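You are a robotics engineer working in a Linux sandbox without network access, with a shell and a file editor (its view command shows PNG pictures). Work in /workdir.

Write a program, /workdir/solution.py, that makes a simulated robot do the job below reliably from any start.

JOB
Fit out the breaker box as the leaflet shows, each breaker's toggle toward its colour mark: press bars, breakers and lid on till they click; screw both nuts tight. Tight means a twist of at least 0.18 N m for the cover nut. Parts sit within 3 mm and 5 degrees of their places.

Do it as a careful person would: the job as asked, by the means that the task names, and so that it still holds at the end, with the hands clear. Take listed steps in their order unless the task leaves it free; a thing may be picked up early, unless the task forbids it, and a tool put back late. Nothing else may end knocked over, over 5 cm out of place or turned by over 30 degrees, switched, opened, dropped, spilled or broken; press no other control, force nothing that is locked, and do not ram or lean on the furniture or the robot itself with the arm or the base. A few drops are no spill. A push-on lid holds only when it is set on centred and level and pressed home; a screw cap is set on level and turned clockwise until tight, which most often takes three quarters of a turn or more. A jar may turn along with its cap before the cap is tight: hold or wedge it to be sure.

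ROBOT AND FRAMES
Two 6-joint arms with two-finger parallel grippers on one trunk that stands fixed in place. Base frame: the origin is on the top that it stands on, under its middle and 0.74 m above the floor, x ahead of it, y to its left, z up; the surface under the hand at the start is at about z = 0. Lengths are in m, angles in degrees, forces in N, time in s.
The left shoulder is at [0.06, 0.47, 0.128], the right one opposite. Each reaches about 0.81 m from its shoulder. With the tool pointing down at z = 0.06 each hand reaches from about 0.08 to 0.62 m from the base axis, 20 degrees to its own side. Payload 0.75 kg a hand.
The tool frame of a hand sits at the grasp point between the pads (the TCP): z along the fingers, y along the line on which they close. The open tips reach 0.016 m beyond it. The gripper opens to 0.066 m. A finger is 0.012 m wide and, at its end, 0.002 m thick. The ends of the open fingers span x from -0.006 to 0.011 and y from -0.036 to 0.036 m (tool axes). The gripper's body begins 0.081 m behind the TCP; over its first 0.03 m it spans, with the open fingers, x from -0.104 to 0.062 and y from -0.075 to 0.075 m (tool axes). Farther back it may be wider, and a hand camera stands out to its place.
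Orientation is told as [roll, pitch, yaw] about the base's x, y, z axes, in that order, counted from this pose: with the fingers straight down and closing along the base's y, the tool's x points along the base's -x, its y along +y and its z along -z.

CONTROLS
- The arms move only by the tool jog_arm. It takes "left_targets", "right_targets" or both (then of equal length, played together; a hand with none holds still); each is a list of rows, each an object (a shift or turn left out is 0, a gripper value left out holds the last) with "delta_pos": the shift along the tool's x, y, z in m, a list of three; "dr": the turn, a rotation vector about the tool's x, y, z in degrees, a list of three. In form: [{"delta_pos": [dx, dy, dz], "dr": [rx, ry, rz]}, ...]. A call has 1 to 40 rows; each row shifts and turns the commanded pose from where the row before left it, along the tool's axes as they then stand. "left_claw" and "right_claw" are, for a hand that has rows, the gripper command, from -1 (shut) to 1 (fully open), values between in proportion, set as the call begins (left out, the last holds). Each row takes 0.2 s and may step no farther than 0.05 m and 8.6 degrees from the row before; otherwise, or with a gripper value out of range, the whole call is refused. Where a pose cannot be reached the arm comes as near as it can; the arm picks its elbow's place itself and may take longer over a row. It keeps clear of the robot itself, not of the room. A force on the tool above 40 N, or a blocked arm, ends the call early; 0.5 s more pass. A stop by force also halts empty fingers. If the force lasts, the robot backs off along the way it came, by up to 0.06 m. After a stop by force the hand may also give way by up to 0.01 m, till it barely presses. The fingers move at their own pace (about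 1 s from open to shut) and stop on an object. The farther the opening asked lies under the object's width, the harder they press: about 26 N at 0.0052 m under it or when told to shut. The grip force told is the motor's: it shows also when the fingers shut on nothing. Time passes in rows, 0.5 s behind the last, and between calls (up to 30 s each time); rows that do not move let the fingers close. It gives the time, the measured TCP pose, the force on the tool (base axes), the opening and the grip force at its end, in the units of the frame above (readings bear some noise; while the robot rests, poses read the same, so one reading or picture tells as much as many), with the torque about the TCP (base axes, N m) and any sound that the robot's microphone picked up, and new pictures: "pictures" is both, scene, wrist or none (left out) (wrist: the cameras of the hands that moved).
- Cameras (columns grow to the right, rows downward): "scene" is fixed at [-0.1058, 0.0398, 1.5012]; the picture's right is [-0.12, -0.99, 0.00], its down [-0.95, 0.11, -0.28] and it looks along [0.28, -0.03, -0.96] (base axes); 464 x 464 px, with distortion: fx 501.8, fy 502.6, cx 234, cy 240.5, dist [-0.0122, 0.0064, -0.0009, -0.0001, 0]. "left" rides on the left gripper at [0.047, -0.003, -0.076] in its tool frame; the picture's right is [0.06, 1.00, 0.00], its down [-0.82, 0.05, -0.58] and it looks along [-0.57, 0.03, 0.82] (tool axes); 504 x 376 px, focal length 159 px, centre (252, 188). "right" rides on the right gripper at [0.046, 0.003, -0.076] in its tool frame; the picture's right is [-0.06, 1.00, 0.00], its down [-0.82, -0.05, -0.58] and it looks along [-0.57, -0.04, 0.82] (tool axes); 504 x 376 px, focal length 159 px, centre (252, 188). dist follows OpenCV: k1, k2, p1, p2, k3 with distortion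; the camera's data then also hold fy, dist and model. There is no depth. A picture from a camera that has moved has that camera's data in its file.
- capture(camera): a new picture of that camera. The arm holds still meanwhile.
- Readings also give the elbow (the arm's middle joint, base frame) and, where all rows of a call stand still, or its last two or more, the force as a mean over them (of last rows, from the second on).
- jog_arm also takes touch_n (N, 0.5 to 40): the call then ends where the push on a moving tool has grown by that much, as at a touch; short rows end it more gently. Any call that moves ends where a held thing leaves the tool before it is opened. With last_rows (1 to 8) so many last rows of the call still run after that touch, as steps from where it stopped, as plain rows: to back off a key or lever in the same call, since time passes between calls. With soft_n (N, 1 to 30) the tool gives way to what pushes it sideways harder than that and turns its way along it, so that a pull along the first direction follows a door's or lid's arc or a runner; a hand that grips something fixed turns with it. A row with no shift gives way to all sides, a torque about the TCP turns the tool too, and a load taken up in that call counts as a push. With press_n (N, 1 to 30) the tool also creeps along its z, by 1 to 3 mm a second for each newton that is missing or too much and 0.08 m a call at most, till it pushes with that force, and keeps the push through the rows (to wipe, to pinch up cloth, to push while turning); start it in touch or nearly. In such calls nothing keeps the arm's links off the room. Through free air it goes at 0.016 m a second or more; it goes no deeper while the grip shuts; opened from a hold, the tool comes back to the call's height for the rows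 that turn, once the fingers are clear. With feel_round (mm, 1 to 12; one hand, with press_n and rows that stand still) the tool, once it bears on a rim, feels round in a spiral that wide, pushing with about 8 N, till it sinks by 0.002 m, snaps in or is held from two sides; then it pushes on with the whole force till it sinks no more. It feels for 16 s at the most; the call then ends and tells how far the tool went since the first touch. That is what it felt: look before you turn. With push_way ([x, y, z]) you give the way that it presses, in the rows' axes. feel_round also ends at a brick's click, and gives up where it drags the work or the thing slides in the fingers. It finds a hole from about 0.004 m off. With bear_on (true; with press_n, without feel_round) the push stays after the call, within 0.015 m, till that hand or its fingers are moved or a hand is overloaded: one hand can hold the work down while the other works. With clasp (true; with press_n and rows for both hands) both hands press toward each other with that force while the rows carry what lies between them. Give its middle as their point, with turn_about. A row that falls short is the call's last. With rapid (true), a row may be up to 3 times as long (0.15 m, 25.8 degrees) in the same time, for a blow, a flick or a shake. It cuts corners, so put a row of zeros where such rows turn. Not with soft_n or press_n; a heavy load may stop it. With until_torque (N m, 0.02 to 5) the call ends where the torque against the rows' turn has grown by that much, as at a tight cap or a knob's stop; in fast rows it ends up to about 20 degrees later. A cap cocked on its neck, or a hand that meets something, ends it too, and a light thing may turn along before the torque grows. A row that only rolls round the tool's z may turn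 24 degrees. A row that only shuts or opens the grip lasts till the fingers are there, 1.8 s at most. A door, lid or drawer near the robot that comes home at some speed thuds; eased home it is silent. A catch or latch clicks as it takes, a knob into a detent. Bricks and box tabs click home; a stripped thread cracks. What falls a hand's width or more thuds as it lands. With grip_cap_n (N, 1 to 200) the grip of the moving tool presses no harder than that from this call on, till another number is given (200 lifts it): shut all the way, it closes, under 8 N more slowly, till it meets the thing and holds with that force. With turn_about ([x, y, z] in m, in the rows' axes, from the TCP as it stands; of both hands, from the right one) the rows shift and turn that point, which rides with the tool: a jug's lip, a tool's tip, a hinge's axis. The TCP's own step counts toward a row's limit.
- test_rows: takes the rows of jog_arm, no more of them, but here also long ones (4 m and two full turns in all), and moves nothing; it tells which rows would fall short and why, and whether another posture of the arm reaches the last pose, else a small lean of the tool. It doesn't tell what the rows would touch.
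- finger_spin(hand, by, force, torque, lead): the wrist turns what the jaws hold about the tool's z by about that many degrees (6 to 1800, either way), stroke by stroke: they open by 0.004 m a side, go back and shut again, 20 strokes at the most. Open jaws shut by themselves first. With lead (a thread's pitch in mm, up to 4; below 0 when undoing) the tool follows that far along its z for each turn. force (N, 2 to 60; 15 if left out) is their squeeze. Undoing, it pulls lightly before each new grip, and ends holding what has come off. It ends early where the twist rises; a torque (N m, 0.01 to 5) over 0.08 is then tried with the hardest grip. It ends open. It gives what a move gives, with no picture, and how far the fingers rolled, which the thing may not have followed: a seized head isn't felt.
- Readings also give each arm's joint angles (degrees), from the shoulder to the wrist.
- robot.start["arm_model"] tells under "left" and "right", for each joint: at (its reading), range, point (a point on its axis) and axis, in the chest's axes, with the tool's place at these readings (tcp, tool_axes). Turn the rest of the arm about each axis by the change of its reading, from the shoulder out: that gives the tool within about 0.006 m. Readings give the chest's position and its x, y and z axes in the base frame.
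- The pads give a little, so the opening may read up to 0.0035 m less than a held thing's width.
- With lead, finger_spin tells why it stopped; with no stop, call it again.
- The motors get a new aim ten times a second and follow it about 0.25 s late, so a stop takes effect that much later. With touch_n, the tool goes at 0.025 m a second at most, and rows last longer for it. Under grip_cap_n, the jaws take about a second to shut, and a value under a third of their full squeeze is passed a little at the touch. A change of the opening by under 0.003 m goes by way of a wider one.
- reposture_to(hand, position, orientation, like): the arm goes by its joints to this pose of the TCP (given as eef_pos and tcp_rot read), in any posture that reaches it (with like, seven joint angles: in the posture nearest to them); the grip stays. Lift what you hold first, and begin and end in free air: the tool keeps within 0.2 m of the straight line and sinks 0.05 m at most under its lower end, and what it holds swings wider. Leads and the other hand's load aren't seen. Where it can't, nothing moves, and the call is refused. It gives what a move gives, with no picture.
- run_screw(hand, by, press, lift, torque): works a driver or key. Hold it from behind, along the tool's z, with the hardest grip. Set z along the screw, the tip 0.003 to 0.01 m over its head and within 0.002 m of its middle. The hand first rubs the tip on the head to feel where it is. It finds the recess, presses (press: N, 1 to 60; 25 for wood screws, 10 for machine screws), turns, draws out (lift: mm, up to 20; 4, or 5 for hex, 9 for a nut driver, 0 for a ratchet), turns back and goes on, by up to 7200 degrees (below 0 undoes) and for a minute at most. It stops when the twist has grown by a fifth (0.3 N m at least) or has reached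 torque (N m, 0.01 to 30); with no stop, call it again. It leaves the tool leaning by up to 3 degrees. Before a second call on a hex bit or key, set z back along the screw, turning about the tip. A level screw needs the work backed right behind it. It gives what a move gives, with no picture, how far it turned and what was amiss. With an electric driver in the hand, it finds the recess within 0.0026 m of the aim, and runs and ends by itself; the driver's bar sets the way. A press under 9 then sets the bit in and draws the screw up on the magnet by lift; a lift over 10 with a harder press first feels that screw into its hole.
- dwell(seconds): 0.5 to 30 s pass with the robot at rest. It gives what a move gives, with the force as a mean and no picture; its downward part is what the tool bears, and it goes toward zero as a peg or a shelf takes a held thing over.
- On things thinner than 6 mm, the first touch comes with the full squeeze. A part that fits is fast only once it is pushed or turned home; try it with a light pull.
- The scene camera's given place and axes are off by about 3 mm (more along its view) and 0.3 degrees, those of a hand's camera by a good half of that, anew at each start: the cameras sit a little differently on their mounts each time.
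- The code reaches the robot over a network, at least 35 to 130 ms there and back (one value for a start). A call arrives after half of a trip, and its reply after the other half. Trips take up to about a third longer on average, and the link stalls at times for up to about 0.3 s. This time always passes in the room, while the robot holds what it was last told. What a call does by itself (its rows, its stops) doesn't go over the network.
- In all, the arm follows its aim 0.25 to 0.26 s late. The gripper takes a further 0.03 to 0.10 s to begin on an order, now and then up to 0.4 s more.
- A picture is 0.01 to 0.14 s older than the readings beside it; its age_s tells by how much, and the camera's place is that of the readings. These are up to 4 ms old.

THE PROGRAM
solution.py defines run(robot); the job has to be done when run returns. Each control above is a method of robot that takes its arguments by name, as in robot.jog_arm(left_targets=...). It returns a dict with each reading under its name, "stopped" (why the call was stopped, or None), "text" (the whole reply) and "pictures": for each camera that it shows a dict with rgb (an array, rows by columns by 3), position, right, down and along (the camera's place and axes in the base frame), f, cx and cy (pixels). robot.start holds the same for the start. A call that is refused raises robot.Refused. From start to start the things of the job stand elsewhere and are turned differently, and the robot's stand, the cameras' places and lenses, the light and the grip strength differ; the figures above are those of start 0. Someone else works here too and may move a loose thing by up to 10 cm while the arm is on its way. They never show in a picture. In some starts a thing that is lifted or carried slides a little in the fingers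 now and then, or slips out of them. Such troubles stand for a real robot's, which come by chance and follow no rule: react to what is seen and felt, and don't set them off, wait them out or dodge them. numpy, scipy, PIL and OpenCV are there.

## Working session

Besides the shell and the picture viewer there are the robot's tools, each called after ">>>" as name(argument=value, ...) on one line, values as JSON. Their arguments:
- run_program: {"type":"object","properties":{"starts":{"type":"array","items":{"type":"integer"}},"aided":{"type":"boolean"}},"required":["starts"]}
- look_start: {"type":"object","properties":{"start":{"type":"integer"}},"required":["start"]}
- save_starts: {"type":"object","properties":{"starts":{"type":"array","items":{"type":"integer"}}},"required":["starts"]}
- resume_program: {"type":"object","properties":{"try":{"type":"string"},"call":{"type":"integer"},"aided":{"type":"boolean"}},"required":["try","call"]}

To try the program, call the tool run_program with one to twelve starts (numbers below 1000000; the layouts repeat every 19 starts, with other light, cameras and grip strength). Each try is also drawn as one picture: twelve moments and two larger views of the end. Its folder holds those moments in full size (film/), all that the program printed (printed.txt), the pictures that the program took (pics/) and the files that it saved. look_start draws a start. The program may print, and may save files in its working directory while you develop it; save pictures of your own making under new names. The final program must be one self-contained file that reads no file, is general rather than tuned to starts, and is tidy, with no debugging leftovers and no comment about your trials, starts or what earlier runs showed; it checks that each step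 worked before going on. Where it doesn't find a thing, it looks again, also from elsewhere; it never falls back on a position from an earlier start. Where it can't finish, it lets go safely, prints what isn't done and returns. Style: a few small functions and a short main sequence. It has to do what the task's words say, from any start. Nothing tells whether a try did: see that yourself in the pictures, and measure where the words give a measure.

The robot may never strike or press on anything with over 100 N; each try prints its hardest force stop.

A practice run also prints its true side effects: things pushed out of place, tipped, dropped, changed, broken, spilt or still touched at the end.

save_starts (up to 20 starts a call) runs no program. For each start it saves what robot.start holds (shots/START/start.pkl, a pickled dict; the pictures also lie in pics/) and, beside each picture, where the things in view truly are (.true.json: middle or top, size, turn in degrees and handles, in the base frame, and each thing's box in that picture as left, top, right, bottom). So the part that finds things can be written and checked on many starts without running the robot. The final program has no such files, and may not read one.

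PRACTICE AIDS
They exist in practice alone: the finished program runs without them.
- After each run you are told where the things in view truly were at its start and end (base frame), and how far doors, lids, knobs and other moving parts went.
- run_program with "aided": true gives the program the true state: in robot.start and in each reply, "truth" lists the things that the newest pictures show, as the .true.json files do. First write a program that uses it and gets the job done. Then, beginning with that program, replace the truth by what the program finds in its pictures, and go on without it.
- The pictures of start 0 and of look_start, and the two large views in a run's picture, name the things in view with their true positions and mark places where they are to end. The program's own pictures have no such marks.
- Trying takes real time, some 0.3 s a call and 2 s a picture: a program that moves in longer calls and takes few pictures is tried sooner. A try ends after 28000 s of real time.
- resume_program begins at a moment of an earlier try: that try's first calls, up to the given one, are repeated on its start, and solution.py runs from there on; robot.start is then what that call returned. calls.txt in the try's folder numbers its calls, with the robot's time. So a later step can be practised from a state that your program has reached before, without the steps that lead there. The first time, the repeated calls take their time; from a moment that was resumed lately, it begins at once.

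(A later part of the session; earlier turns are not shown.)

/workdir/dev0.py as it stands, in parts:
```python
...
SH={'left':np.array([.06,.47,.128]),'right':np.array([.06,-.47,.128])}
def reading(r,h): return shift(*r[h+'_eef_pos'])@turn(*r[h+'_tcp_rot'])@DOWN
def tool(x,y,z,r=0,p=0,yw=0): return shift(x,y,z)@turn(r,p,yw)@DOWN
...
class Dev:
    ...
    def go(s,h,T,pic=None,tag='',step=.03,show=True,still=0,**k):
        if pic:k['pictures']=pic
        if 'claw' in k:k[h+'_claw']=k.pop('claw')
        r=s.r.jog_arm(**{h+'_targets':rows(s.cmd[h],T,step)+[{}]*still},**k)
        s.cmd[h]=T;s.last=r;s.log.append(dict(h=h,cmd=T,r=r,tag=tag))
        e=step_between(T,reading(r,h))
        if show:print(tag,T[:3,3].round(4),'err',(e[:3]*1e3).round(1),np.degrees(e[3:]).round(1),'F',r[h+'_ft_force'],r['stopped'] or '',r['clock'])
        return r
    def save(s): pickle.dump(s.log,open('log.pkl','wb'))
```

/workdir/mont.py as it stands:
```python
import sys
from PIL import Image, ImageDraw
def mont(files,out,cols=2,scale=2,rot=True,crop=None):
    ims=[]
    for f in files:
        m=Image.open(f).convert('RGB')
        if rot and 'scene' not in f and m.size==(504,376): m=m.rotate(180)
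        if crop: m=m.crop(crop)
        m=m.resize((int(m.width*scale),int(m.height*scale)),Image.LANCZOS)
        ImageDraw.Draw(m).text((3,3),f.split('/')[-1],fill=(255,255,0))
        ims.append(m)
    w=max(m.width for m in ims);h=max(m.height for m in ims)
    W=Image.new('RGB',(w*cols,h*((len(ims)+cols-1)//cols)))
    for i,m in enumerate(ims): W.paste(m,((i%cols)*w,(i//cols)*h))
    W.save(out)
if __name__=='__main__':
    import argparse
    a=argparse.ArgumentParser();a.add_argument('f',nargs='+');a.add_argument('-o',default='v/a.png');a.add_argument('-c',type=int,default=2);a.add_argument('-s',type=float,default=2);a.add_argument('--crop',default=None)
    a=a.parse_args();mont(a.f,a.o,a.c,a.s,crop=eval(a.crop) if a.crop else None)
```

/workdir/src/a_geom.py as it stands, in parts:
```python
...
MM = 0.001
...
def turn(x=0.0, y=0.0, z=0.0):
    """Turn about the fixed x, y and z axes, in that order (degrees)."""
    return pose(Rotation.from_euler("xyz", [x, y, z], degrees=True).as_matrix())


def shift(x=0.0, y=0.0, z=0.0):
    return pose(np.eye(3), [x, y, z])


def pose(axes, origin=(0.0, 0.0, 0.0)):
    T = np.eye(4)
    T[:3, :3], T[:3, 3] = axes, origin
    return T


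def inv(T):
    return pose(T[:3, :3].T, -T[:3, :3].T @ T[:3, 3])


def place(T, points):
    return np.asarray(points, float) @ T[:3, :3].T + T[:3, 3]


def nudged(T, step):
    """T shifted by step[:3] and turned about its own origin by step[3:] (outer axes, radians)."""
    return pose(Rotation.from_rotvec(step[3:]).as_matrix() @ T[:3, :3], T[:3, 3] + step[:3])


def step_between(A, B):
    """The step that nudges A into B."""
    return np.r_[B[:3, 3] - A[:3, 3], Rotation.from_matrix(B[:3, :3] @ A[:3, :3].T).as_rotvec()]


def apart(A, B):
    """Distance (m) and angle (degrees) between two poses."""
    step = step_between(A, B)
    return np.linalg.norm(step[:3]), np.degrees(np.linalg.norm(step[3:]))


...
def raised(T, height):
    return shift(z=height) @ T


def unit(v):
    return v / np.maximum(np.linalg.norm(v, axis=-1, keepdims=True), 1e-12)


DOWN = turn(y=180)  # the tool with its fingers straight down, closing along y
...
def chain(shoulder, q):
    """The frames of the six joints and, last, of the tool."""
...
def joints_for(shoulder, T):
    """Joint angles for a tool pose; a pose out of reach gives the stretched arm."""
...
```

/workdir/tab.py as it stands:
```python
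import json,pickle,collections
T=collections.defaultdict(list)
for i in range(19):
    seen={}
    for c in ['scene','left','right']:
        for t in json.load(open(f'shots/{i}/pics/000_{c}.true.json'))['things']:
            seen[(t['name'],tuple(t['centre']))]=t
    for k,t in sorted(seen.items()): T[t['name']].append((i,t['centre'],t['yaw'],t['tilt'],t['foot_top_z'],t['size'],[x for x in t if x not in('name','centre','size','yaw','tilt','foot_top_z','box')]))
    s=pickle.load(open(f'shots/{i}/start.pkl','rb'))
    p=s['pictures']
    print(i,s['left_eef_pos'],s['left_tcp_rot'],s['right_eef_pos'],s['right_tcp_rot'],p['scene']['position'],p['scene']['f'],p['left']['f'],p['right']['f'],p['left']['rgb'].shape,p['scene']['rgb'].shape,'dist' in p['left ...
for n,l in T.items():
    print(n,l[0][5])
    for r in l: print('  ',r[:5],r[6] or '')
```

```bash
cd /workdir
cat > solution.py <<'E'
exec(open('/workdir/dev0.py').read())
def run(robot):
    d=Dev(robot);rng=np.random.default_rng(1)
    def view(h,c,az,tilt,dist,tag,side=0,**k):
        # camera above c, tool leaning by tilt toward azimuth az
        R=turn(z=az)@turn(x=side)@turn(y=-tilt)@DOWN
        T=shift(*c)@R@shift(-.025,0,-dist)
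        q=joints_for(SH[h],T)
        if apart(chain(SH[h],q)[-1],T)[0]>.002 or abs(q[5])>2.95: print('skip',tag,az,tilt);return
        if apart(d.cmd[h],T)[0]>.06 or apart(d.cmd[h],T)[1]>40:
            A=d.cmd[h];d.go(h,raised(A,max(0,.15-A[2,3])),show=False);d.go(h,raised(T,max(0,.15-T[2,3])),show=False)
        d.go(h,T,pic='wrist',tag=tag,still=2,show=False,**k)
    h='right'
    for cl in (1,.4,-.2,-1):
        d.go(h,tool(.27,-.025,.16,10,10,0),pic='wrist',tag='fingers',claw=cl,still=6)
    d.go(h,d.cmd[h],claw=1,still=4)
    for az,tilt,side in [(0,0,10),(0,20,10),(0,-20,10),(45,10,0),(90,10,0),(90,25,0),(-45,0,15),(-80,-25,0),(0,0,30)]:
        view(h,(.265,-.025,.02),az,tilt,.11,'box',side)
    view(h,(.215,-.07,.02),0,0,.05,'box');view(h,(.215,-.07,.02),90,0,.05,'box')
    view(h,(.265,-.13,.07),0,0,.06,'box');view(h,(.265,-.13,.07),90,20,.06,'box')
    for az,tilt in [(0,0),(0,25),(90,0),(90,25),(-90,25),(150,20)]: view(h,(.25,-.24,.07),az,tilt,.06,'breaker')
    for az,tilt in [(0,0),(0,25),(90,20)]: view(h,(.169,-.26,.02),az,tilt,.05 if az==0 else .09,'nut')
    for az,tilt,side in [(0,10,0),(0,30,0),(80,0,0),(80,30,0),(-90,25,0),(20,0,25)]: view(h,(.459,-.467,.07),az,tilt,.06,'main',side)
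    for az,tilt,side in [(0,20,10),(30,25,0),(60,25,0),(90,25,0)]: view(h,(.435,-.05,.025),az,tilt,.05,'bar',side)
    d.go(h,tool(.35,-.1,.18));d.go(h,tool(.25,-.35,.2))
    h='left'
    for az,tilt,side in [(0,0,0),(0,25,0),(-90,0,0),(-90,30,0),(90,20,0),(0,0,25)]: view(h,(.341,.36,.07),az,tilt,.09,'cover',side)
    for az,tilt,side in [(0,0,0),(0,25,0),(-90,0,0),(-90,25,0),(80,0,0),(0,0,25)]: view(h,(.384,.186,.02),az,tilt,.085,'lid',side)
    for az,tilt,side in [(0,25,-15),(-45,25,0),(-90,25,-15)]: view(h,(.44,.03,.025),az,tilt,.05,'comb',side)
    for az,tilt,side in [(0,0,-10),(-90,10,0),(-45,20,0),(70,-20,0)]: view(h,(.265,-.025,.02),az,tilt,.11,'box',side)
    # the two hands look at each other
    d.go('left',tool(.3,.2,.2));d.go('left',tool(.30,.07,.20,0,0,0),claw=1)
    d.go('right',tool(.3,-.2,.2,0,0,90));d.go('right',tool(.30,-.10,.20,0,-30,90),pic='both',tag='hand')
    d.go('left',tool(.30,.07,.20,0,0,-90),pic='wrist',tag='hand');d.go('right',tool(.30,-.10,.20,0,-30,90),pic='both',tag='hand')
    d.save()
E
cat > src/c_vision.py <<'E'


# ---------------------------------------------------------------- pictures

class View:
    """One picture with its camera; self.pose maps the camera's axes into the base frame."""

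    def __init__(self, picture):
        axes = np.array([picture[k] for k in ("right", "down", "along")], float).T
        self.pose = pose(Rotation.from_matrix(axes).as_matrix(), picture["position"])
        self.focal = np.array([picture["f"], picture.get("fy", picture["f"])], float)
        self.centre = np.array([picture["cx"], picture["cy"]]) - 0.5
        self.rgb = np.asarray(picture["rgb"], np.float32)
        if picture.get("dist") is not None:
            K = np.array([[self.focal[0], 0, self.centre[0]], [0, self.focal[1], self.centre[1]], [0, 0, 1]])
            self.rgb = cv2.undistort(self.rgb, K, np.asarray(picture["dist"], float))
        self.size = np.array(self.rgb.shape[1::-1])
        self.hidden = np.zeros(self.rgb.shape[:2], np.float32)

    def project(self, points):
        """Pixels and depths of points."""
        local = place(inv(self.pose), points)
        return local[..., :2] / np.maximum(local[..., 2:], 1e-4) * self.focal + self.centre, local[..., 2]

    def rays(self, uv):
        flat = (uv - self.centre) / self.focal
        return np.concatenate([flat, np.ones_like(flat[..., :1])], -1) @ self.pose[:3, :3].T

    def at_height(self, uv, z):
        rays = self.rays(np.asarray(uv, float))
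        return self.pose[:3, 3] + rays * (z - self.pose[2, 3]) / np.minimum(rays[..., 2:], -1e-3)

    def inside(self, uv, margin=0):
        return np.all((uv >= margin) & (uv <= self.size - 1 - margin), -1)


def sample(image, uv):
    uv = np.asarray(uv, np.float32)
    return cv2.remap(image, uv[..., 0], uv[..., 1], cv2.INTER_LINEAR, borderMode=cv2.BORDER_REPLICATE)


def cast(view, bodies, uv):
    """Colour, depth and index of the body that each pixel sees; bodies are (shape, pose) pairs."""
    flat = uv.reshape(-1, 2)
    rays, (u, v) = view.rays(flat), flat.T.copy()
    depth, owner = np.full(len(flat), 9.0), np.full(len(flat), -1)
    colour = np.tile(WOOD, (len(flat), 1)).astype(np.float32)
    for index, (shape, T) in enumerate(bodies):
        eye = place(inv(T), view.pose[:3, 3])
        for solid in shape.solids:
            corners, far = view.project(place(T, solid.corners))
            if far.max() < 0.005:
                continue
            (u0, v0), (u1, v1) = (corners.min(0), corners.max(0)) if far.min() > 0.005 else ((-1e9,) * 2, (1e9,) * 2)
            near = np.flatnonzero((u >= u0) & (u <= u1) & (v >= v0) & (v <= v1))
            if not len(near):
                continue
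            normals = solid.normals @ T[:3, :3].T
            slope = normals @ rays[near].T + 1e-12
            reach = (solid.offsets - solid.normals @ eye)[:, None] / slope
            entries = np.where(slope < 0, reach, -9.0)
            entry = entries.max(0)
            hit = (entry < np.where(slope > 0, reach, 9.0).min(0)) & (entry > 0) & (entry < depth[near])
            shaded = solid.colours * (SIDE_LIGHT + (1 - SIDE_LIGHT) * normals[:, 2:])
            depth[near[hit]], owner[near[hit]] = entry[hit], index
            colour[near[hit]] = shaded[entries[:, hit].argmax(0)]
    shape = uv.shape[:-1]
    return colour.reshape(*shape, 3), depth.reshape(shape), owner.reshape(shape)


# ---------------------------------------------------------------- matching a shape's edges with a picture

STEP, HALF = 0.5, 7  # an edge's profile: its spacing in pixels, and its points on either side
CHANNELS = np.array([[0.5, 0.65, 0.35], [0.75, -0.75, 0.0], [0.3, 0.3, -0.6]], np.float32).T


def edge_points(view, bodies, spacing):
    """Points along the bodies' edges, evenly spread in the picture, with the edges' directions."""
    ends = np.concatenate([place(T, shape.edges) for shape, T in bodies])
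    lengths = np.linalg.norm(ends[:, 1] - ends[:, 0], axis=1)
    counts = np.ceil(lengths / MM).astype(int)
    edge = np.repeat(np.arange(len(ends)), counts)
    share = (np.arange(len(edge)) - np.repeat(np.cumsum(counts) - counts, counts) + 0.5) / counts[edge]
    along = (ends[:, 1] - ends[:, 0])[edge]
    points = ends[edge, 0] + share[:, None] * along
    uv, depth = view.project(points)
    tangent = view.project(points + 0.01 * along / counts[edge, None])[0] - uv
    seen = view.inside(uv, 3) & (depth > 0.02)
    travelled = np.cumsum(100 * np.linalg.norm(tangent, axis=1) * seen) // spacing
    keep = np.flatnonzero(np.diff(travelled, prepend=0) > 0)
    return points[keep], unit(tangent[keep]) @ [[0, 1], [-1, 0]]


def edge_matches(view, bodies, others, reach, scale=1.0, spacing=3.0):
    """For points on the visible edges: how well the picture agrees at each shift across the edge."""
    points, normal = edge_points(view, bodies, spacing * scale)
    if len(points):
        uv, depth = view.project(points)
        colour, seen, _ = cast(view, bodies + others, uv[:, None] + normal[:, None] * [[-0.3], [0.3]])
        keep = (seen.max(1) > depth - 0.7 * MM) & (np.abs(colour[:, 0] - colour[:, 1]).sum(1) > 30)
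        keep &= sample(view.hidden, uv[None])[0] == 0
        points, normal = points[keep], normal[keep]
    if len(points) < 4:
        return None
    uv = view.project(points)[0]

    def across(count, step=STEP):
        return uv[:, None] + normal[:, None] * (np.arange(-count, count + 1) * step * scale)[:, None]

    drawn = cast(view, bodies + others, across(2 * HALF + 6, STEP / 2) + normal[:, None] * STEP * scale / 4)[0]
    drawn = cv2.GaussianBlur(drawn @ CHANNELS, (13, 1), 3.0)
    expected = (drawn[:, 7:-4:2] + drawn[:, 8:-3:2] - drawn[:, 3:-8:2] - drawn[:, 4:-7:2]) / 2
    image = view.rgb if scale == 1 else cv2.GaussianBlur(view.rgb, (0, 0), 0.7 * np.sqrt(scale ** 2 - 1))
    shifts = int(np.ceil(reach / (STEP * scale)))
    line, sideways = across(HALF + shifts + 1), (normal @ [[0, 1], [-1, 0]])[:, None] * scale
    real = sum(sample(image, line + k * sideways) for k in (-1, 0, 1)) @ CHANNELS / 3
    real = real[:, 2:] - real[:, :-2]
    real[sample(view.hidden, line[:, 1:-1]) > 0] = 0
    window = np.hanning(2 * HALF + 3)[1:-1].astype(np.float32)
    slid = np.lib.stride_tricks.sliding_window_view(real, 2 * HALF + 1, axis=1)
    agreement = np.einsum("nsck,nkc->ns", slid, expected * window[:, None])
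    energy = np.lib.stride_tricks.sliding_window_view((real ** 2).sum(2), 2 * HALF + 1, axis=1) @ window
    agreement /= np.sqrt((energy + EDGE_NOISE) * ((expected ** 2).sum(2) @ window + 1)[:, None])
    return points, normal / (STEP * scale), np.maximum(agreement, 0) ** 2


EDGE_NOISE = 500.0


def pixel_rates(view, points, normal, origin):
    """How far each point moves across its edge for a shift of its body and a turn about origin."""
    uv, depth = view.project(points)
    local = np.c_[normal * view.focal, -(normal * (uv - view.centre)).sum(1)] / depth[:, None]
    rates = local @ view.pose[:3, :3].T
    return np.c_[rates, np.cross(points - origin, rates)]


def read_curves(curves, shifts):
    """The curves' values at the shifts (trials by points), zero beyond their ends."""
    padded = np.pad(curves, ((0, 0), (1, 1)))
    return padded[np.arange(len(curves)), np.clip(np.rint(shifts + padded.shape[1] // 2), 0, padded.shape[1] - 1).astype(int)]


def peaks_near(curves, shifts, width):
    """Each curve's best peak near its shift: place and height."""
    middle, rows = curves.shape[1] // 2, np.arange(len(curves))
    offsets = np.arange(1, curves.shape[1] - 1) - middle
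    is_peak = (curves[:, 1:-1] >= curves[:, :-2]) & (curves[:, 1:-1] > curves[:, 2:])
    best = (curves[:, 1:-1] * is_peak * np.exp(-0.5 * ((offsets - shifts[:, None]) / width) ** 2)).argmax(1)
    left, top, right = (curves[rows, best + k] for k in range(3))
    return offsets[best] + 0.5 * (right - left) / np.maximum(2 * top - left - right, 1e-6), top * is_peak[rows, best]
E
```

```text
(no output)
```

>>> run_program(starts=[0], aided=true)

```text
start 0: the program ran to its end; ended at 251 s after 136 calls; force stops 0; side effects: none; picture: runs/006_start0/film.png
truly, at the start (base frame, m): busbar comb middle [0.46, -0.025, 0.024], turned -90.0 degrees; breaker box cover middle [0.341, 0.36, 0.045], turned -10.0 degrees; earth terminal bar middle [0.416, -0.047, 0.021], turned -117.0 degrees; neutral terminal bar middle [0.405, 0.057, 0.021], turned 18.0 degrees; main breaker block middle [0.459, -0.467, 0.043], turned -11.0 degrees; twenty amp breaker middle [0.395, -0.24, 0.046], turned -90.0 degrees; ten amp breaker middle [0.25, -0.36, 0.046], turned -90.0 degrees; sixteen amp breaker middle [0.25, -0.24, 0.046], turned -90.0 degrees; sixteen amp breaker middle [0.395, -0.36, 0.046], turned -90.0 degrees; twenty amp breaker middle [0.25, -0.42, 0.046], turned -90.0 degrees; ten amp breaker middle [0.395, -0.3, 0.046], turned -90.0 degrees; sixteen amp breaker middle [0.25, -0.3, 0.046], turned -90.0 degrees; cover nut middle [0.485, -0.225, 0.019], turned -66.0 degrees; cover nut middle [0.169, -0.26, 0.019], turned 153.0 degrees; window lid middle [0.384, 0.186, 0.021], turned -9.0 degrees; breaker box back middle [0.265, -0.025, 0.052], turned -90.0 degrees
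truly, at the end (base frame, m): busbar comb middle [0.46, -0.025, 0.024], turned -90.0 degrees; breaker box cover middle [0.341, 0.36, 0.045], turned -10.0 degrees; earth terminal bar middle [0.416, -0.047, 0.021], turned -117.0 degrees; neutral terminal bar middle [0.405, 0.057, 0.021], turned 18.0 degrees; main breaker block middle [0.459, -0.467, 0.043], turned -11.0 degrees; twenty amp breaker middle [0.395, -0.24, 0.046], turned -90.0 degrees; ten amp breaker middle [0.25, -0.36, 0.046], turned -90.0 degrees; sixteen amp breaker middle [0.25, -0.24, 0.046], turned -90.0 degrees; sixteen amp breaker middle [0.395, -0.36, 0.046], turned -90.0 degrees; twenty amp breaker middle [0.25, -0.42, 0.046], turned -90.0 degrees; ten amp breaker middle [0.395, -0.3, 0.046], turned -90.0 degrees; sixteen amp breaker middle [0.25, -0.3, 0.046], turned -90.0 degrees; cover nut middle [0.485, -0.225, 0.019], turned -66.0 degrees; cover nut middle [0.169, -0.26, 0.019], turned 153.0 degrees; window lid middle [0.384, 0.186, 0.021], turned -9.0 degrees; breaker box back middle [0.265, -0.025, 0.052], turned -90.0 degrees
fingers [ 0.27  -0.025  0.16 ] err [-0.6 -1.7 -1.1] [-0.7 -0.3  0.1] F [-4.9, -7.6, -2.1]  4.2
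fingers [ 0.27  -0.025  0.16 ] err [-0.7 -1.2 -1.2] [-0.7 -0.2  0.1] F [-5.1, -7.6, -1.8]  6.5
fingers [ 0.27  -0.025  0.16 ] err [-0.8 -0.8 -1.1] [-0.7 -0.3  0.1] F [-2.3, -5.3, -1.3]  8.9
fingers [ 0.27  -0.025  0.16 ] err [-1.3 -0.2 -1.1] [-0.6 -0.2  0.1] F [-3.0, -4.5, -1.5]  11.3
 [ 0.27  -0.025  0.16 ] err [-0.9 -0.3 -1.3] [-0.6 -0.3  0.2] F [0.2, -2.7, 0.1]  13.8
 [ 0.35 -0.1   0.18] err [-368.3   33.1   57. ] [-15.3  19.3 -20.9] F [0.2, -9.2, -5.5]  144.9
 [ 0.25 -0.35  0.2 ] err [-425.   108.   151.5] [-16.1  18.2 -21.7] F [1.2, -0.7, -4.9]  147.3
 [0.3 0.2 0.2] err [ 0.5 -5.6 -6.7] [0.8 0.1 0.3] F [4.3, -5.9, 1.8]  240.5
 [0.3  0.07 0.2 ] err [ 1.1  0.3 -2.6] [ 0.7 -0.4  0.1] F [-4.4, 8.8, -5.2]  242.3
 [ 0.3 -0.2  0.2] err [-387.8   65.7  100.4] [-15.4  19.1 -21.8] F [1.0, -8.9, -6.2]  245.6
hand [ 0.3 -0.1  0.2] err [-359.2   48.7   67.2] [-19.9  19.6 -20.7] F [-2.0, 8.7, 4.0]  247.2
hand [0.3  0.07 0.2 ] err [ 0.8 -0.1 -2.5] [ 0.8 -0.5  0.3] F [-1.2, 2.9, -1.3]  250.5
hand [ 0.3 -0.1  0.2] err [-359.1   48.3   66.7] [-19.9  19.6 -20.7] F [-0.2, 6.5, 2.9]  251.3
```

```bash
cd /workdir; python3 - <<'E'
exec(open('/workdir/dev0.py').read())
np.set_printoptions(suppress=True,linewidth=200)
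L=pickle.load(open('runs/006_start0/log.pkl','rb'))
prev=0;k=0
for i,e in enumerate(L):
    d,a=apart(e['cmd'],reading(e['r'],e['h']))
    if e['h']=='right':
        if abs(d-prev)>.03 and k<4 or e['r']['stopped']: print(i,e['tag'],e['cmd'][:3,3].round(3),round(d,3),round(a,1),e['r']['right_joint angles'],e['r']['stopped'],[l for l in e['r']['text'].split('\n') if not l.startswith(('left','right_','chest','clock'))]);k+=1
        prev=d
print([(i,e['tag']) for i,e in enumerate(L) if e['r']['pictures']])
E
```

```text
53  [ 0.194 -0.26   0.15 ] 0.062 124.4 [52.1, 6.8, 0.0, 100.4, -3.2, 97.1, 175.3] None ['right hand out of reach, approached as far as the arm can: row 1 (row 1: joint 6 at its end (1 is at the shoulder); short by 0.002 m and 6.0 degrees)', "right joints allow a turn about the tool's z of: [0.0, -350.0]"]
55 nut [ 0.171 -0.26   0.076] 0.079 123.9 [51.6, 24.0, 0.0, 98.8, -4.2, 102.4, 175.2] None ['right hand out of reach, approached as far as the arm can: row 4 (row 4: joint 6 at its end (1 is at the shoulder); short by 0.004 m and 3.0 degrees)', "right joints allow a turn about the tool's z of: [0.0, -350.0]"]
60  [ 0.473 -0.467  0.15 ] 0.453 92.1 [85.4, -15.6, 0.0, 116.2, 5.9, 111.5, 175.0] None ['right hand out of reach, approached as far as the arm can: row 9 (row 9: joint 6 at its end (1 is at the shoulder); short by 0.019 m and 5.0 degrees)', "right joints allow a turn about the tool's z of: [0.0, -350.0]"]
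66 main [ 0.458 -0.475  0.134] 0.453 92.1 [109.6, -16.2, 0.0, 120.1, -12.2, 106.5, 113.2] None ["right joints allow a turn about the tool's z of: [60.0, -280.0]"]
[(0, 'fingers'), (1, 'fingers'), (2, 'fingers'), (3, 'fingers'), (5, 'box'), (6, 'box'), (9, 'box'), (12, 'box'), (15, 'box'), (16, 'box'), (19, 'box'), (22, 'box'), (25, 'box'), (28, 'box'), (31, 'box'), (34, 'box'), (37, 'box'), (40, 'breaker'), (41, 'breaker'), (44, 'breaker'), (45, 'breaker'), (48, 'breaker'), (51, 'breaker'), (54, 'nut'), (55, 'nut'), (58, 'nut'), (61, 'main'), (62, 'main'), (65, 'main'), (66, 'main'), (69, 'main'), (72, 'main'), (75, 'bar'), (76, 'bar'), (77, 'bar'), (78, 'bar'), (83, 'cover'), (84, 'cover'), (87, 'cover'), (88, 'cover'), (91, 'cover'), (94, 'cover'), (97, 'lid'), (98, 'lid'), (101, 'lid'), (102, 'lid'), (105, 'lid'), (108, 'lid'), (111, 'comb'), (114, 'comb'), (117, 'comb'), (120, 'box'), (123, 'box'), (126, 'box'), (129, 'box'), (133, 'hand'), (134, 'hand'), (135, 'hand')]
```

```bash
cd /workdir; cat > src/b_solid.py <<'E'


# ---------------------------------------------------------------- shapes

WHITE, GREY, DARK, BLACK = (215, 210, 205), (190, 185, 180), (85, 85, 85), (35, 33, 32)
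BLUE, RED, YELLOW, GREEN = (60, 100, 160), (175, 50, 55), (225, 185, 55), (45, 115, 45)
BRASS, ORANGE, STEEL = (175, 130, 55), (215, 105, 40), (185, 180, 150)
WOOD, MAT = (190, 150, 100), (80, 110, 85)
SIDE_LIGHT = 0.62


class Solid:
    """A convex upright prism, given in mm: its outline (anticlockwise), bottom, top and colours."""

    def __init__(self, outline, bottom, top, colour, sides=None, frame=np.eye(4)):
        outline, n = np.asarray(outline, float) * MM, len(outline)
        low, high = (np.c_[outline, np.full(n, z * MM)] for z in (bottom, top))
        normals = np.r_[[UP, -UP], unit(np.cross(np.roll(low, -1, 0) - low, UP))]
        edges = [np.stack([high, np.roll(high, -1, 0)], 1)]
        if top - bottom > 0.5:
            edges += [np.stack([low, np.roll(low, -1, 0)], 1), np.stack([low, high], 1)]
        self.corners, self.edges = place(frame, np.r_[low, high]), place(frame, np.concatenate(edges))
        self.normals = normals @ frame[:3, :3].T
        self.offsets = (self.normals * place(frame, np.r_[high[:1], low[:1], low])).sum(1)
        self.colours = np.array([colour] * 2 + [sides or colour] * n, float)


class Shape:
    def __init__(self, *solids):
        self.solids = solids
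        self.edges = np.concatenate([s.edges for s in solids])
        corners = np.concatenate([s.corners for s in solids])
        self.low, self.high = corners.min(0), corners.max(0)


def block(x, y, z, colour, sides=None, frame=np.eye(4)):
    """A cuboid; x, y and z are ranges in mm, a single number being a half width."""
    (x0, x1), (y0, y1), (z0, z1) = (sorted(r) if np.ndim(r) else (-r, r) for r in (x, y, z))
    return Solid([(x0, y0), (x1, y0), (x1, y1), (x0, y1)], z0, z1, colour, sides, frame)


def rod(x, y, radius, z, colour, sides=None):
    angles = np.arange(12) * np.pi / 6
    return Solid(np.c_[x + radius * np.cos(angles), y + radius * np.sin(angles)], *z, colour, sides)


def fence(x, y, half_x, half_y, wall, z, colour, inside=None):
    """Four walls round the point x, y, with the given outer half sizes."""
    walls = []
    for s in (-1, 1):
        walls += [block((x + s * half_x, x + s * (half_x - wall)), (y - half_y, y + half_y), z, colour),
                  block((x - half_x, x + half_x), (y + s * half_y, y + s * (half_y - wall)), z, colour)]
        walls[-2].colours[4 + s], walls[-1].colours[3 - s] = (inside or colour,) * 2
    return walls


def around(middle, half):
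    return middle - half, middle + half
E
cat >> src/c_vision.py <<'E'


def spread(shifts_mm, turns_deg):
    """The covariance of a pose with these standard errors (one number or three for each)."""
    return np.diag(np.r_[np.ones(3) * shifts_mm * MM, np.radians(np.ones(3) * turns_deg)] ** 2)


def best_step(curves, rates, prior, rng):
    """Search the likely pose steps for the one at which most edges agree with the picture."""
    weight, mean, cov = np.linalg.inv(prior), np.zeros(6), prior
    for width in (3.0, 2.0, 1.5, 1.0, 0.5):
        steps = np.r_[[mean], mean + rng.standard_normal((700, 6)) @ np.linalg.cholesky(cov).T]
        smooth = cv2.GaussianBlur(curves, (13, 1), width)
        merit = read_curves(smooth, steps @ rates.T).mean(1) - 0.002 * ((steps @ weight) * steps).sum(1)
        best = steps[np.argsort(-merit)[:20]]
        mean, cov = best[:4].mean(0), np.cov(best.T) + 0.03 * cov
    return mean


class Fit:
    """The pose of a group of bodies in a picture, found from a guess with covariance prior.

    bodies are (shape, pose in the group's frame); others hide them or lie behind them.
    score is the mean agreement of the visible edges, from 0 to 1."""

    def __init__(self, view, bodies, guess, prior, others=(), passes=((8, 1.0), (3, 1.0), (2, 1.0))):
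        self.pose, self.cov, self.score, self.count = guess, prior, 0.0, 0
        self.evidence = np.zeros((6, 6))
        rng, weight = np.random.default_rng(0), np.linalg.inv(prior)
        for reach, scale in passes:
            found = edge_matches(view, [(s, self.pose @ T) for s, T in bodies], list(others), reach, scale)
            if found is None:
                self.score, self.count = 0.0, 0
                return
            points, normal, curves = found
            rates, gone = pixel_rates(view, points, normal, self.pose[:3, 3]), step_between(guess, self.pose)
            step = best_step(curves, rates, self.cov_to_search(prior, rates, reach / scale), rng) if reach > 3 else np.zeros(6)
            for width in (2.5, 1.8, 1.2, 1.0):
                peak, height = peaks_near(curves, rates @ step, width)
                trust = height ** 2 * np.exp(-0.5 * ((peak - rates @ step) / width) ** 2)
                self.evidence = (rates.T * trust) @ rates / (2.0 + 0.03 * trust.sum())
                pull = rates.T @ (trust * peak) / (2.0 + 0.03 * trust.sum())
                step = np.linalg.solve(self.evidence + weight, pull - weight @ gone)
            self.pose, self.cov = nudged(self.pose, step), np.linalg.inv(self.evidence + weight)
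            self.score, self.count = read_curves(curves, (rates @ step)[None]).mean(), len(points)

    @staticmethod
    def cov_to_search(prior, rates, reach):
        return np.linalg.inv(np.linalg.inv(prior) + rates.T @ rates / len(rates) / (reach / STEP / 1.5) ** 2)
E
cat > models_dev.py <<'E'
PB=dict(fl=3.5,rim=11.6,wall=2.5,py=124.4,pr=6.,sh=65.6,sr=3.,m0=-26,m1=-50.2,pitch=18.2,mw=8.,sx=-68.,sy=50.,shx=9.2,shy=31.,sw=2.5,sz=7.6,rw=17.5,rz=9.3,rl=92.,e0=82.,e1=88.,ew=20.,ez=24.,c0=145.,cz=3.,hx=85.,hy=145.)
def mk_box(p):
    g=type('G',(),p)
    s=[block(g.hx-1,g.hy-1,(0,g.fl),GREY),*fence(0,0,g.hx,g.hy,g.wall,(0,g.rim),WHITE,(130,128,125)),block(g.rw,g.rl,(g.fl,g.rz),STEEL)]
    for i,c in enumerate([(235,230,225)]*2+[BLUE,RED,YELLOW,YELLOW,BLUE,RED,YELLOW]):
        s.append(block((g.m0,g.m1),around((4-i)*g.pitch,g.mw),(g.fl,g.fl+.1),c))
    for k in(-1,1):
        s+=[rod(0,k*g.py,g.pr,(g.fl,g.sh),GREY),rod(0,k*g.py,g.sr,(g.sh,86),GREY),block(g.ew,(k*g.e0,k*g.e1),(g.fl,g.ez),DARK),*fence(g.sx,k*g.sy,g.shx,g.shy,g.sw,(g.fl,g.sz),WHITE,(130,128,125))]
    return Shape(*s)
MATS=Shape(block((-120,240),450,(-9,0),MAT))
E
cat > dv.py <<'E'
import pickle,json,time,glob
for f in ['a_geom','b_solid','c_vision']: exec(open(f'/workdir/src/{f}.py').read())
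exec(open('/workdir/models_dev.py').read())
from PIL import Image
np.set_printoptions(suppress=True,linewidth=200,precision=2)
SH={'left':np.array([.06,.47,.128]),'right':np.array([.06,-.47,.128])}
def reading(r,h): return shift(*r[h+'_eef_pos'])@turn(*r[h+'_tcp_rot'])@DOWN
def darkmask(v):
    m=(cv2.blur(v.rgb.max(2),(3,3))<70).astype(np.uint8);m=cv2.morphologyEx(m,cv2.MORPH_OPEN,np.ones((5,5)))
    n,l=cv2.connectedComponents(m);keep=[k for k in set(l[-1]) if k>0]
    v.hidden=cv2.dilate(np.isin(l,keep).astype(np.float32),np.ones((7,7)));return v
def overlay(v,bodies,others=(),S=3,crop=None,rot=True,dots=True):
    im=cv2.resize(v.rgb,None,fx=S,fy=S,interpolation=cv2.INTER_CUBIC).clip(0,255).astype(np.uint8)
    f=edge_matches(v,list(bodies),list(others),2,1.,2.)
    if f is not None:
        uv=v.project(f[0])[0]
        for (a,b),c in zip((uv+.5)*S,f[2][:,f[2].shape[1]//2]):
            if dots: im[int(b)-1:int(b)+1,int(a)-1:int(a)+1]=(0,255,0) if c>.4 else (255,0,255)
        if crop=='auto': crop=(*np.maximum(uv.min(0)-12,0).astype(int),*(uv.max(0)+12).astype(int))
    if crop and crop!='auto': im=im[crop[1]*S:crop[3]*S,crop[0]*S:crop[2]*S]
    return im[::-1,::-1] if rot else im
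def render(v,bodies):
    uv=np.stack(np.meshgrid(np.arange(v.size[0]),np.arange(v.size[1])),-1).astype(float)
    return cast(v,bodies,uv)[0].clip(0,255).astype(np.uint8)
def sheet(ims,out='v/a.png',W=1800):
    x=y=h=0;pos=[]
    for m in ims:
        if x+m.shape[1]>W and x:x=0;y+=h+4;h=0
        pos.append((x,y));x+=m.shape[1]+4;h=max(h,m.shape[0])
    S=Image.new('RGB',(max(p[0]+m.shape[1] for p,m in zip(pos,ims)),y+h))
    for p,m in zip(pos,ims):S.paste(Image.fromarray(np.ascontiguousarray(m)),p)
    S.save(out)
def relocate(v,T_fit,T_true): v.pose=T_true@inv(T_fit)@v.pose
E
cat > t1.py <<'E'
exec(open('dv.py').read())
L=pickle.load(open('runs/006_start0/log.pkl','rb'))
B=shift(.265,-.025,.009);box=mk_box(PB);I=np.eye(4);ims=[];out=[]
for i,e in enumerate(L):
    if e['tag'] not in('box',):continue
    h=e['h'];v=darkmask(View(e['r']['pictures'][h]));t=time.time();Tr=reading(e['r'],h);mount=inv(Tr)@v.pose
    # group frame at the TCP
    G=shift(*Tr[:3,3]);bod=[(box,inv(G)@B),(MATS,inv(G)@B)]
    f=Fit(v,bod,G,spread(5,3.5),passes=((28,3.),(12,2.),(5,1.),(2,1.)))
    relocate(v,f.pose,G);s=step_between(Tr,v.pose@inv(mount))
    print(i,h,'score %.2f'%f.score,f.count,s[:3]*1e3,np.degrees(s[3:]),'sd',np.sqrt(np.diag(f.cov))*np.r_[[1e3]*3,[57.3]*3],'%.2fs'%(time.time()-t))
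    out.append((i,v))
    if i in(5,15,25,31):ims.append(overlay(v,[(box,B),(MATS,B)],crop='auto',S=3))
sheet(ims);pickle.dump([(i,v.pose) for i,v in out],open('boxposes.pkl','wb'))
E
python3 t1.py
```

```text
5 right score 0.49 1512 [ 0.25  0.59 -2.84] [ 2.34  3.34 -0.84] sd [0.34 0.38 0.22 0.12 0.18 0.09] 0.25s
6 right score 0.51 1542 [ 1.15 -4.17 -7.59] [ 0.77  3.69 -1.5 ] sd [0.33 0.3  0.16 0.1  0.18 0.08] 0.17s
9 right score 0.52 1631 [0.36 2.22 2.84] [ 3.61  2.54 -0.43] sd [0.38 0.6  0.35 0.16 0.17 0.12] 0.17s
12 right score 0.54 1265 [-1.02 -0.74 -4.82] [ 1.7   4.06 -0.51] sd [0.69 0.42 0.27 0.17 0.32 0.08] 0.15s
15 right score 0.55 1116 [ 1.34  0.42 -2.76] [ 1.76  5.26 -0.45] sd [0.57 0.57 0.25 0.23 0.21 0.14] 0.13s
16 right score 0.56 1118 [4.08 0.5  0.13] [ 2.13  4.11 -1.36] sd [0.48 0.47 0.21 0.19 0.19 0.14] 0.13s
19 right score 0.52 1309 [ 3.48 -3.2  -4.11] [ 1.57  4.48 -1.08] sd [0.63 0.49 0.32 0.18 0.26 0.08] 0.15s
22 right score 0.55 1234 [ 3.53 -0.21  0.64] [ 2.71  1.7  -1.89] sd [0.35 0.48 0.35 0.19 0.11 0.11] 0.14s
25 right score 0.46 1312 [6.24 1.25 2.05] [ 2.47  2.09 -1.89] sd [0.37 0.36 0.34 0.14 0.2  0.1 ] 0.14s
28 right score 0.46 1564 [-0.97 -0.51 -4.4 ] [ 1.76  3.64 -1.48] sd [0.21 0.23 0.17 0.1  0.17 0.06] 0.17s
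31 right score 0.48 1587 [-3.41 -1.65 -3.57] [ 1.28  4.28 -1.29] sd [0.23 0.23 0.32 0.13 0.17 0.1 ] 0.20s
34 right score 0.51 1320 [-1.49  0.86 -3.14] [ 2.37  3.7  -0.93] sd [0.59 0.35 0.41 0.12 0.24 0.09] 0.15s
37 right score 0.52 1248 [ 0.43  1.09 -0.2 ] [ 2.64  3.32 -1.37] sd [0.67 0.34 0.29 0.17 0.26 0.1 ] 0.15s
120 left score 0.49 1382 [ 1.21  0.78 -0.98] [ 0.59 -0.7  -2.28] sd [0.33 0.36 0.23 0.12 0.18 0.08] 0.16s
123 left score 0.55 1172 [ 6.51 -0.28 -1.25] [ 0.54  1.39 -2.42] sd [0.49 0.62 0.25 0.24 0.17 0.15] 0.14s
126 left score 0.55 1277 [3.46 0.64 0.27] [ 0.9   0.24 -2.25] sd [0.4  0.35 0.23 0.15 0.19 0.07] 0.16s
129 left score 0.51 1262 [ 0.22  0.82 -1.13] [ 0.29 -0.88 -2.42] sd [0.68 0.43 0.26 0.2  0.28 0.11] 0.15s
```

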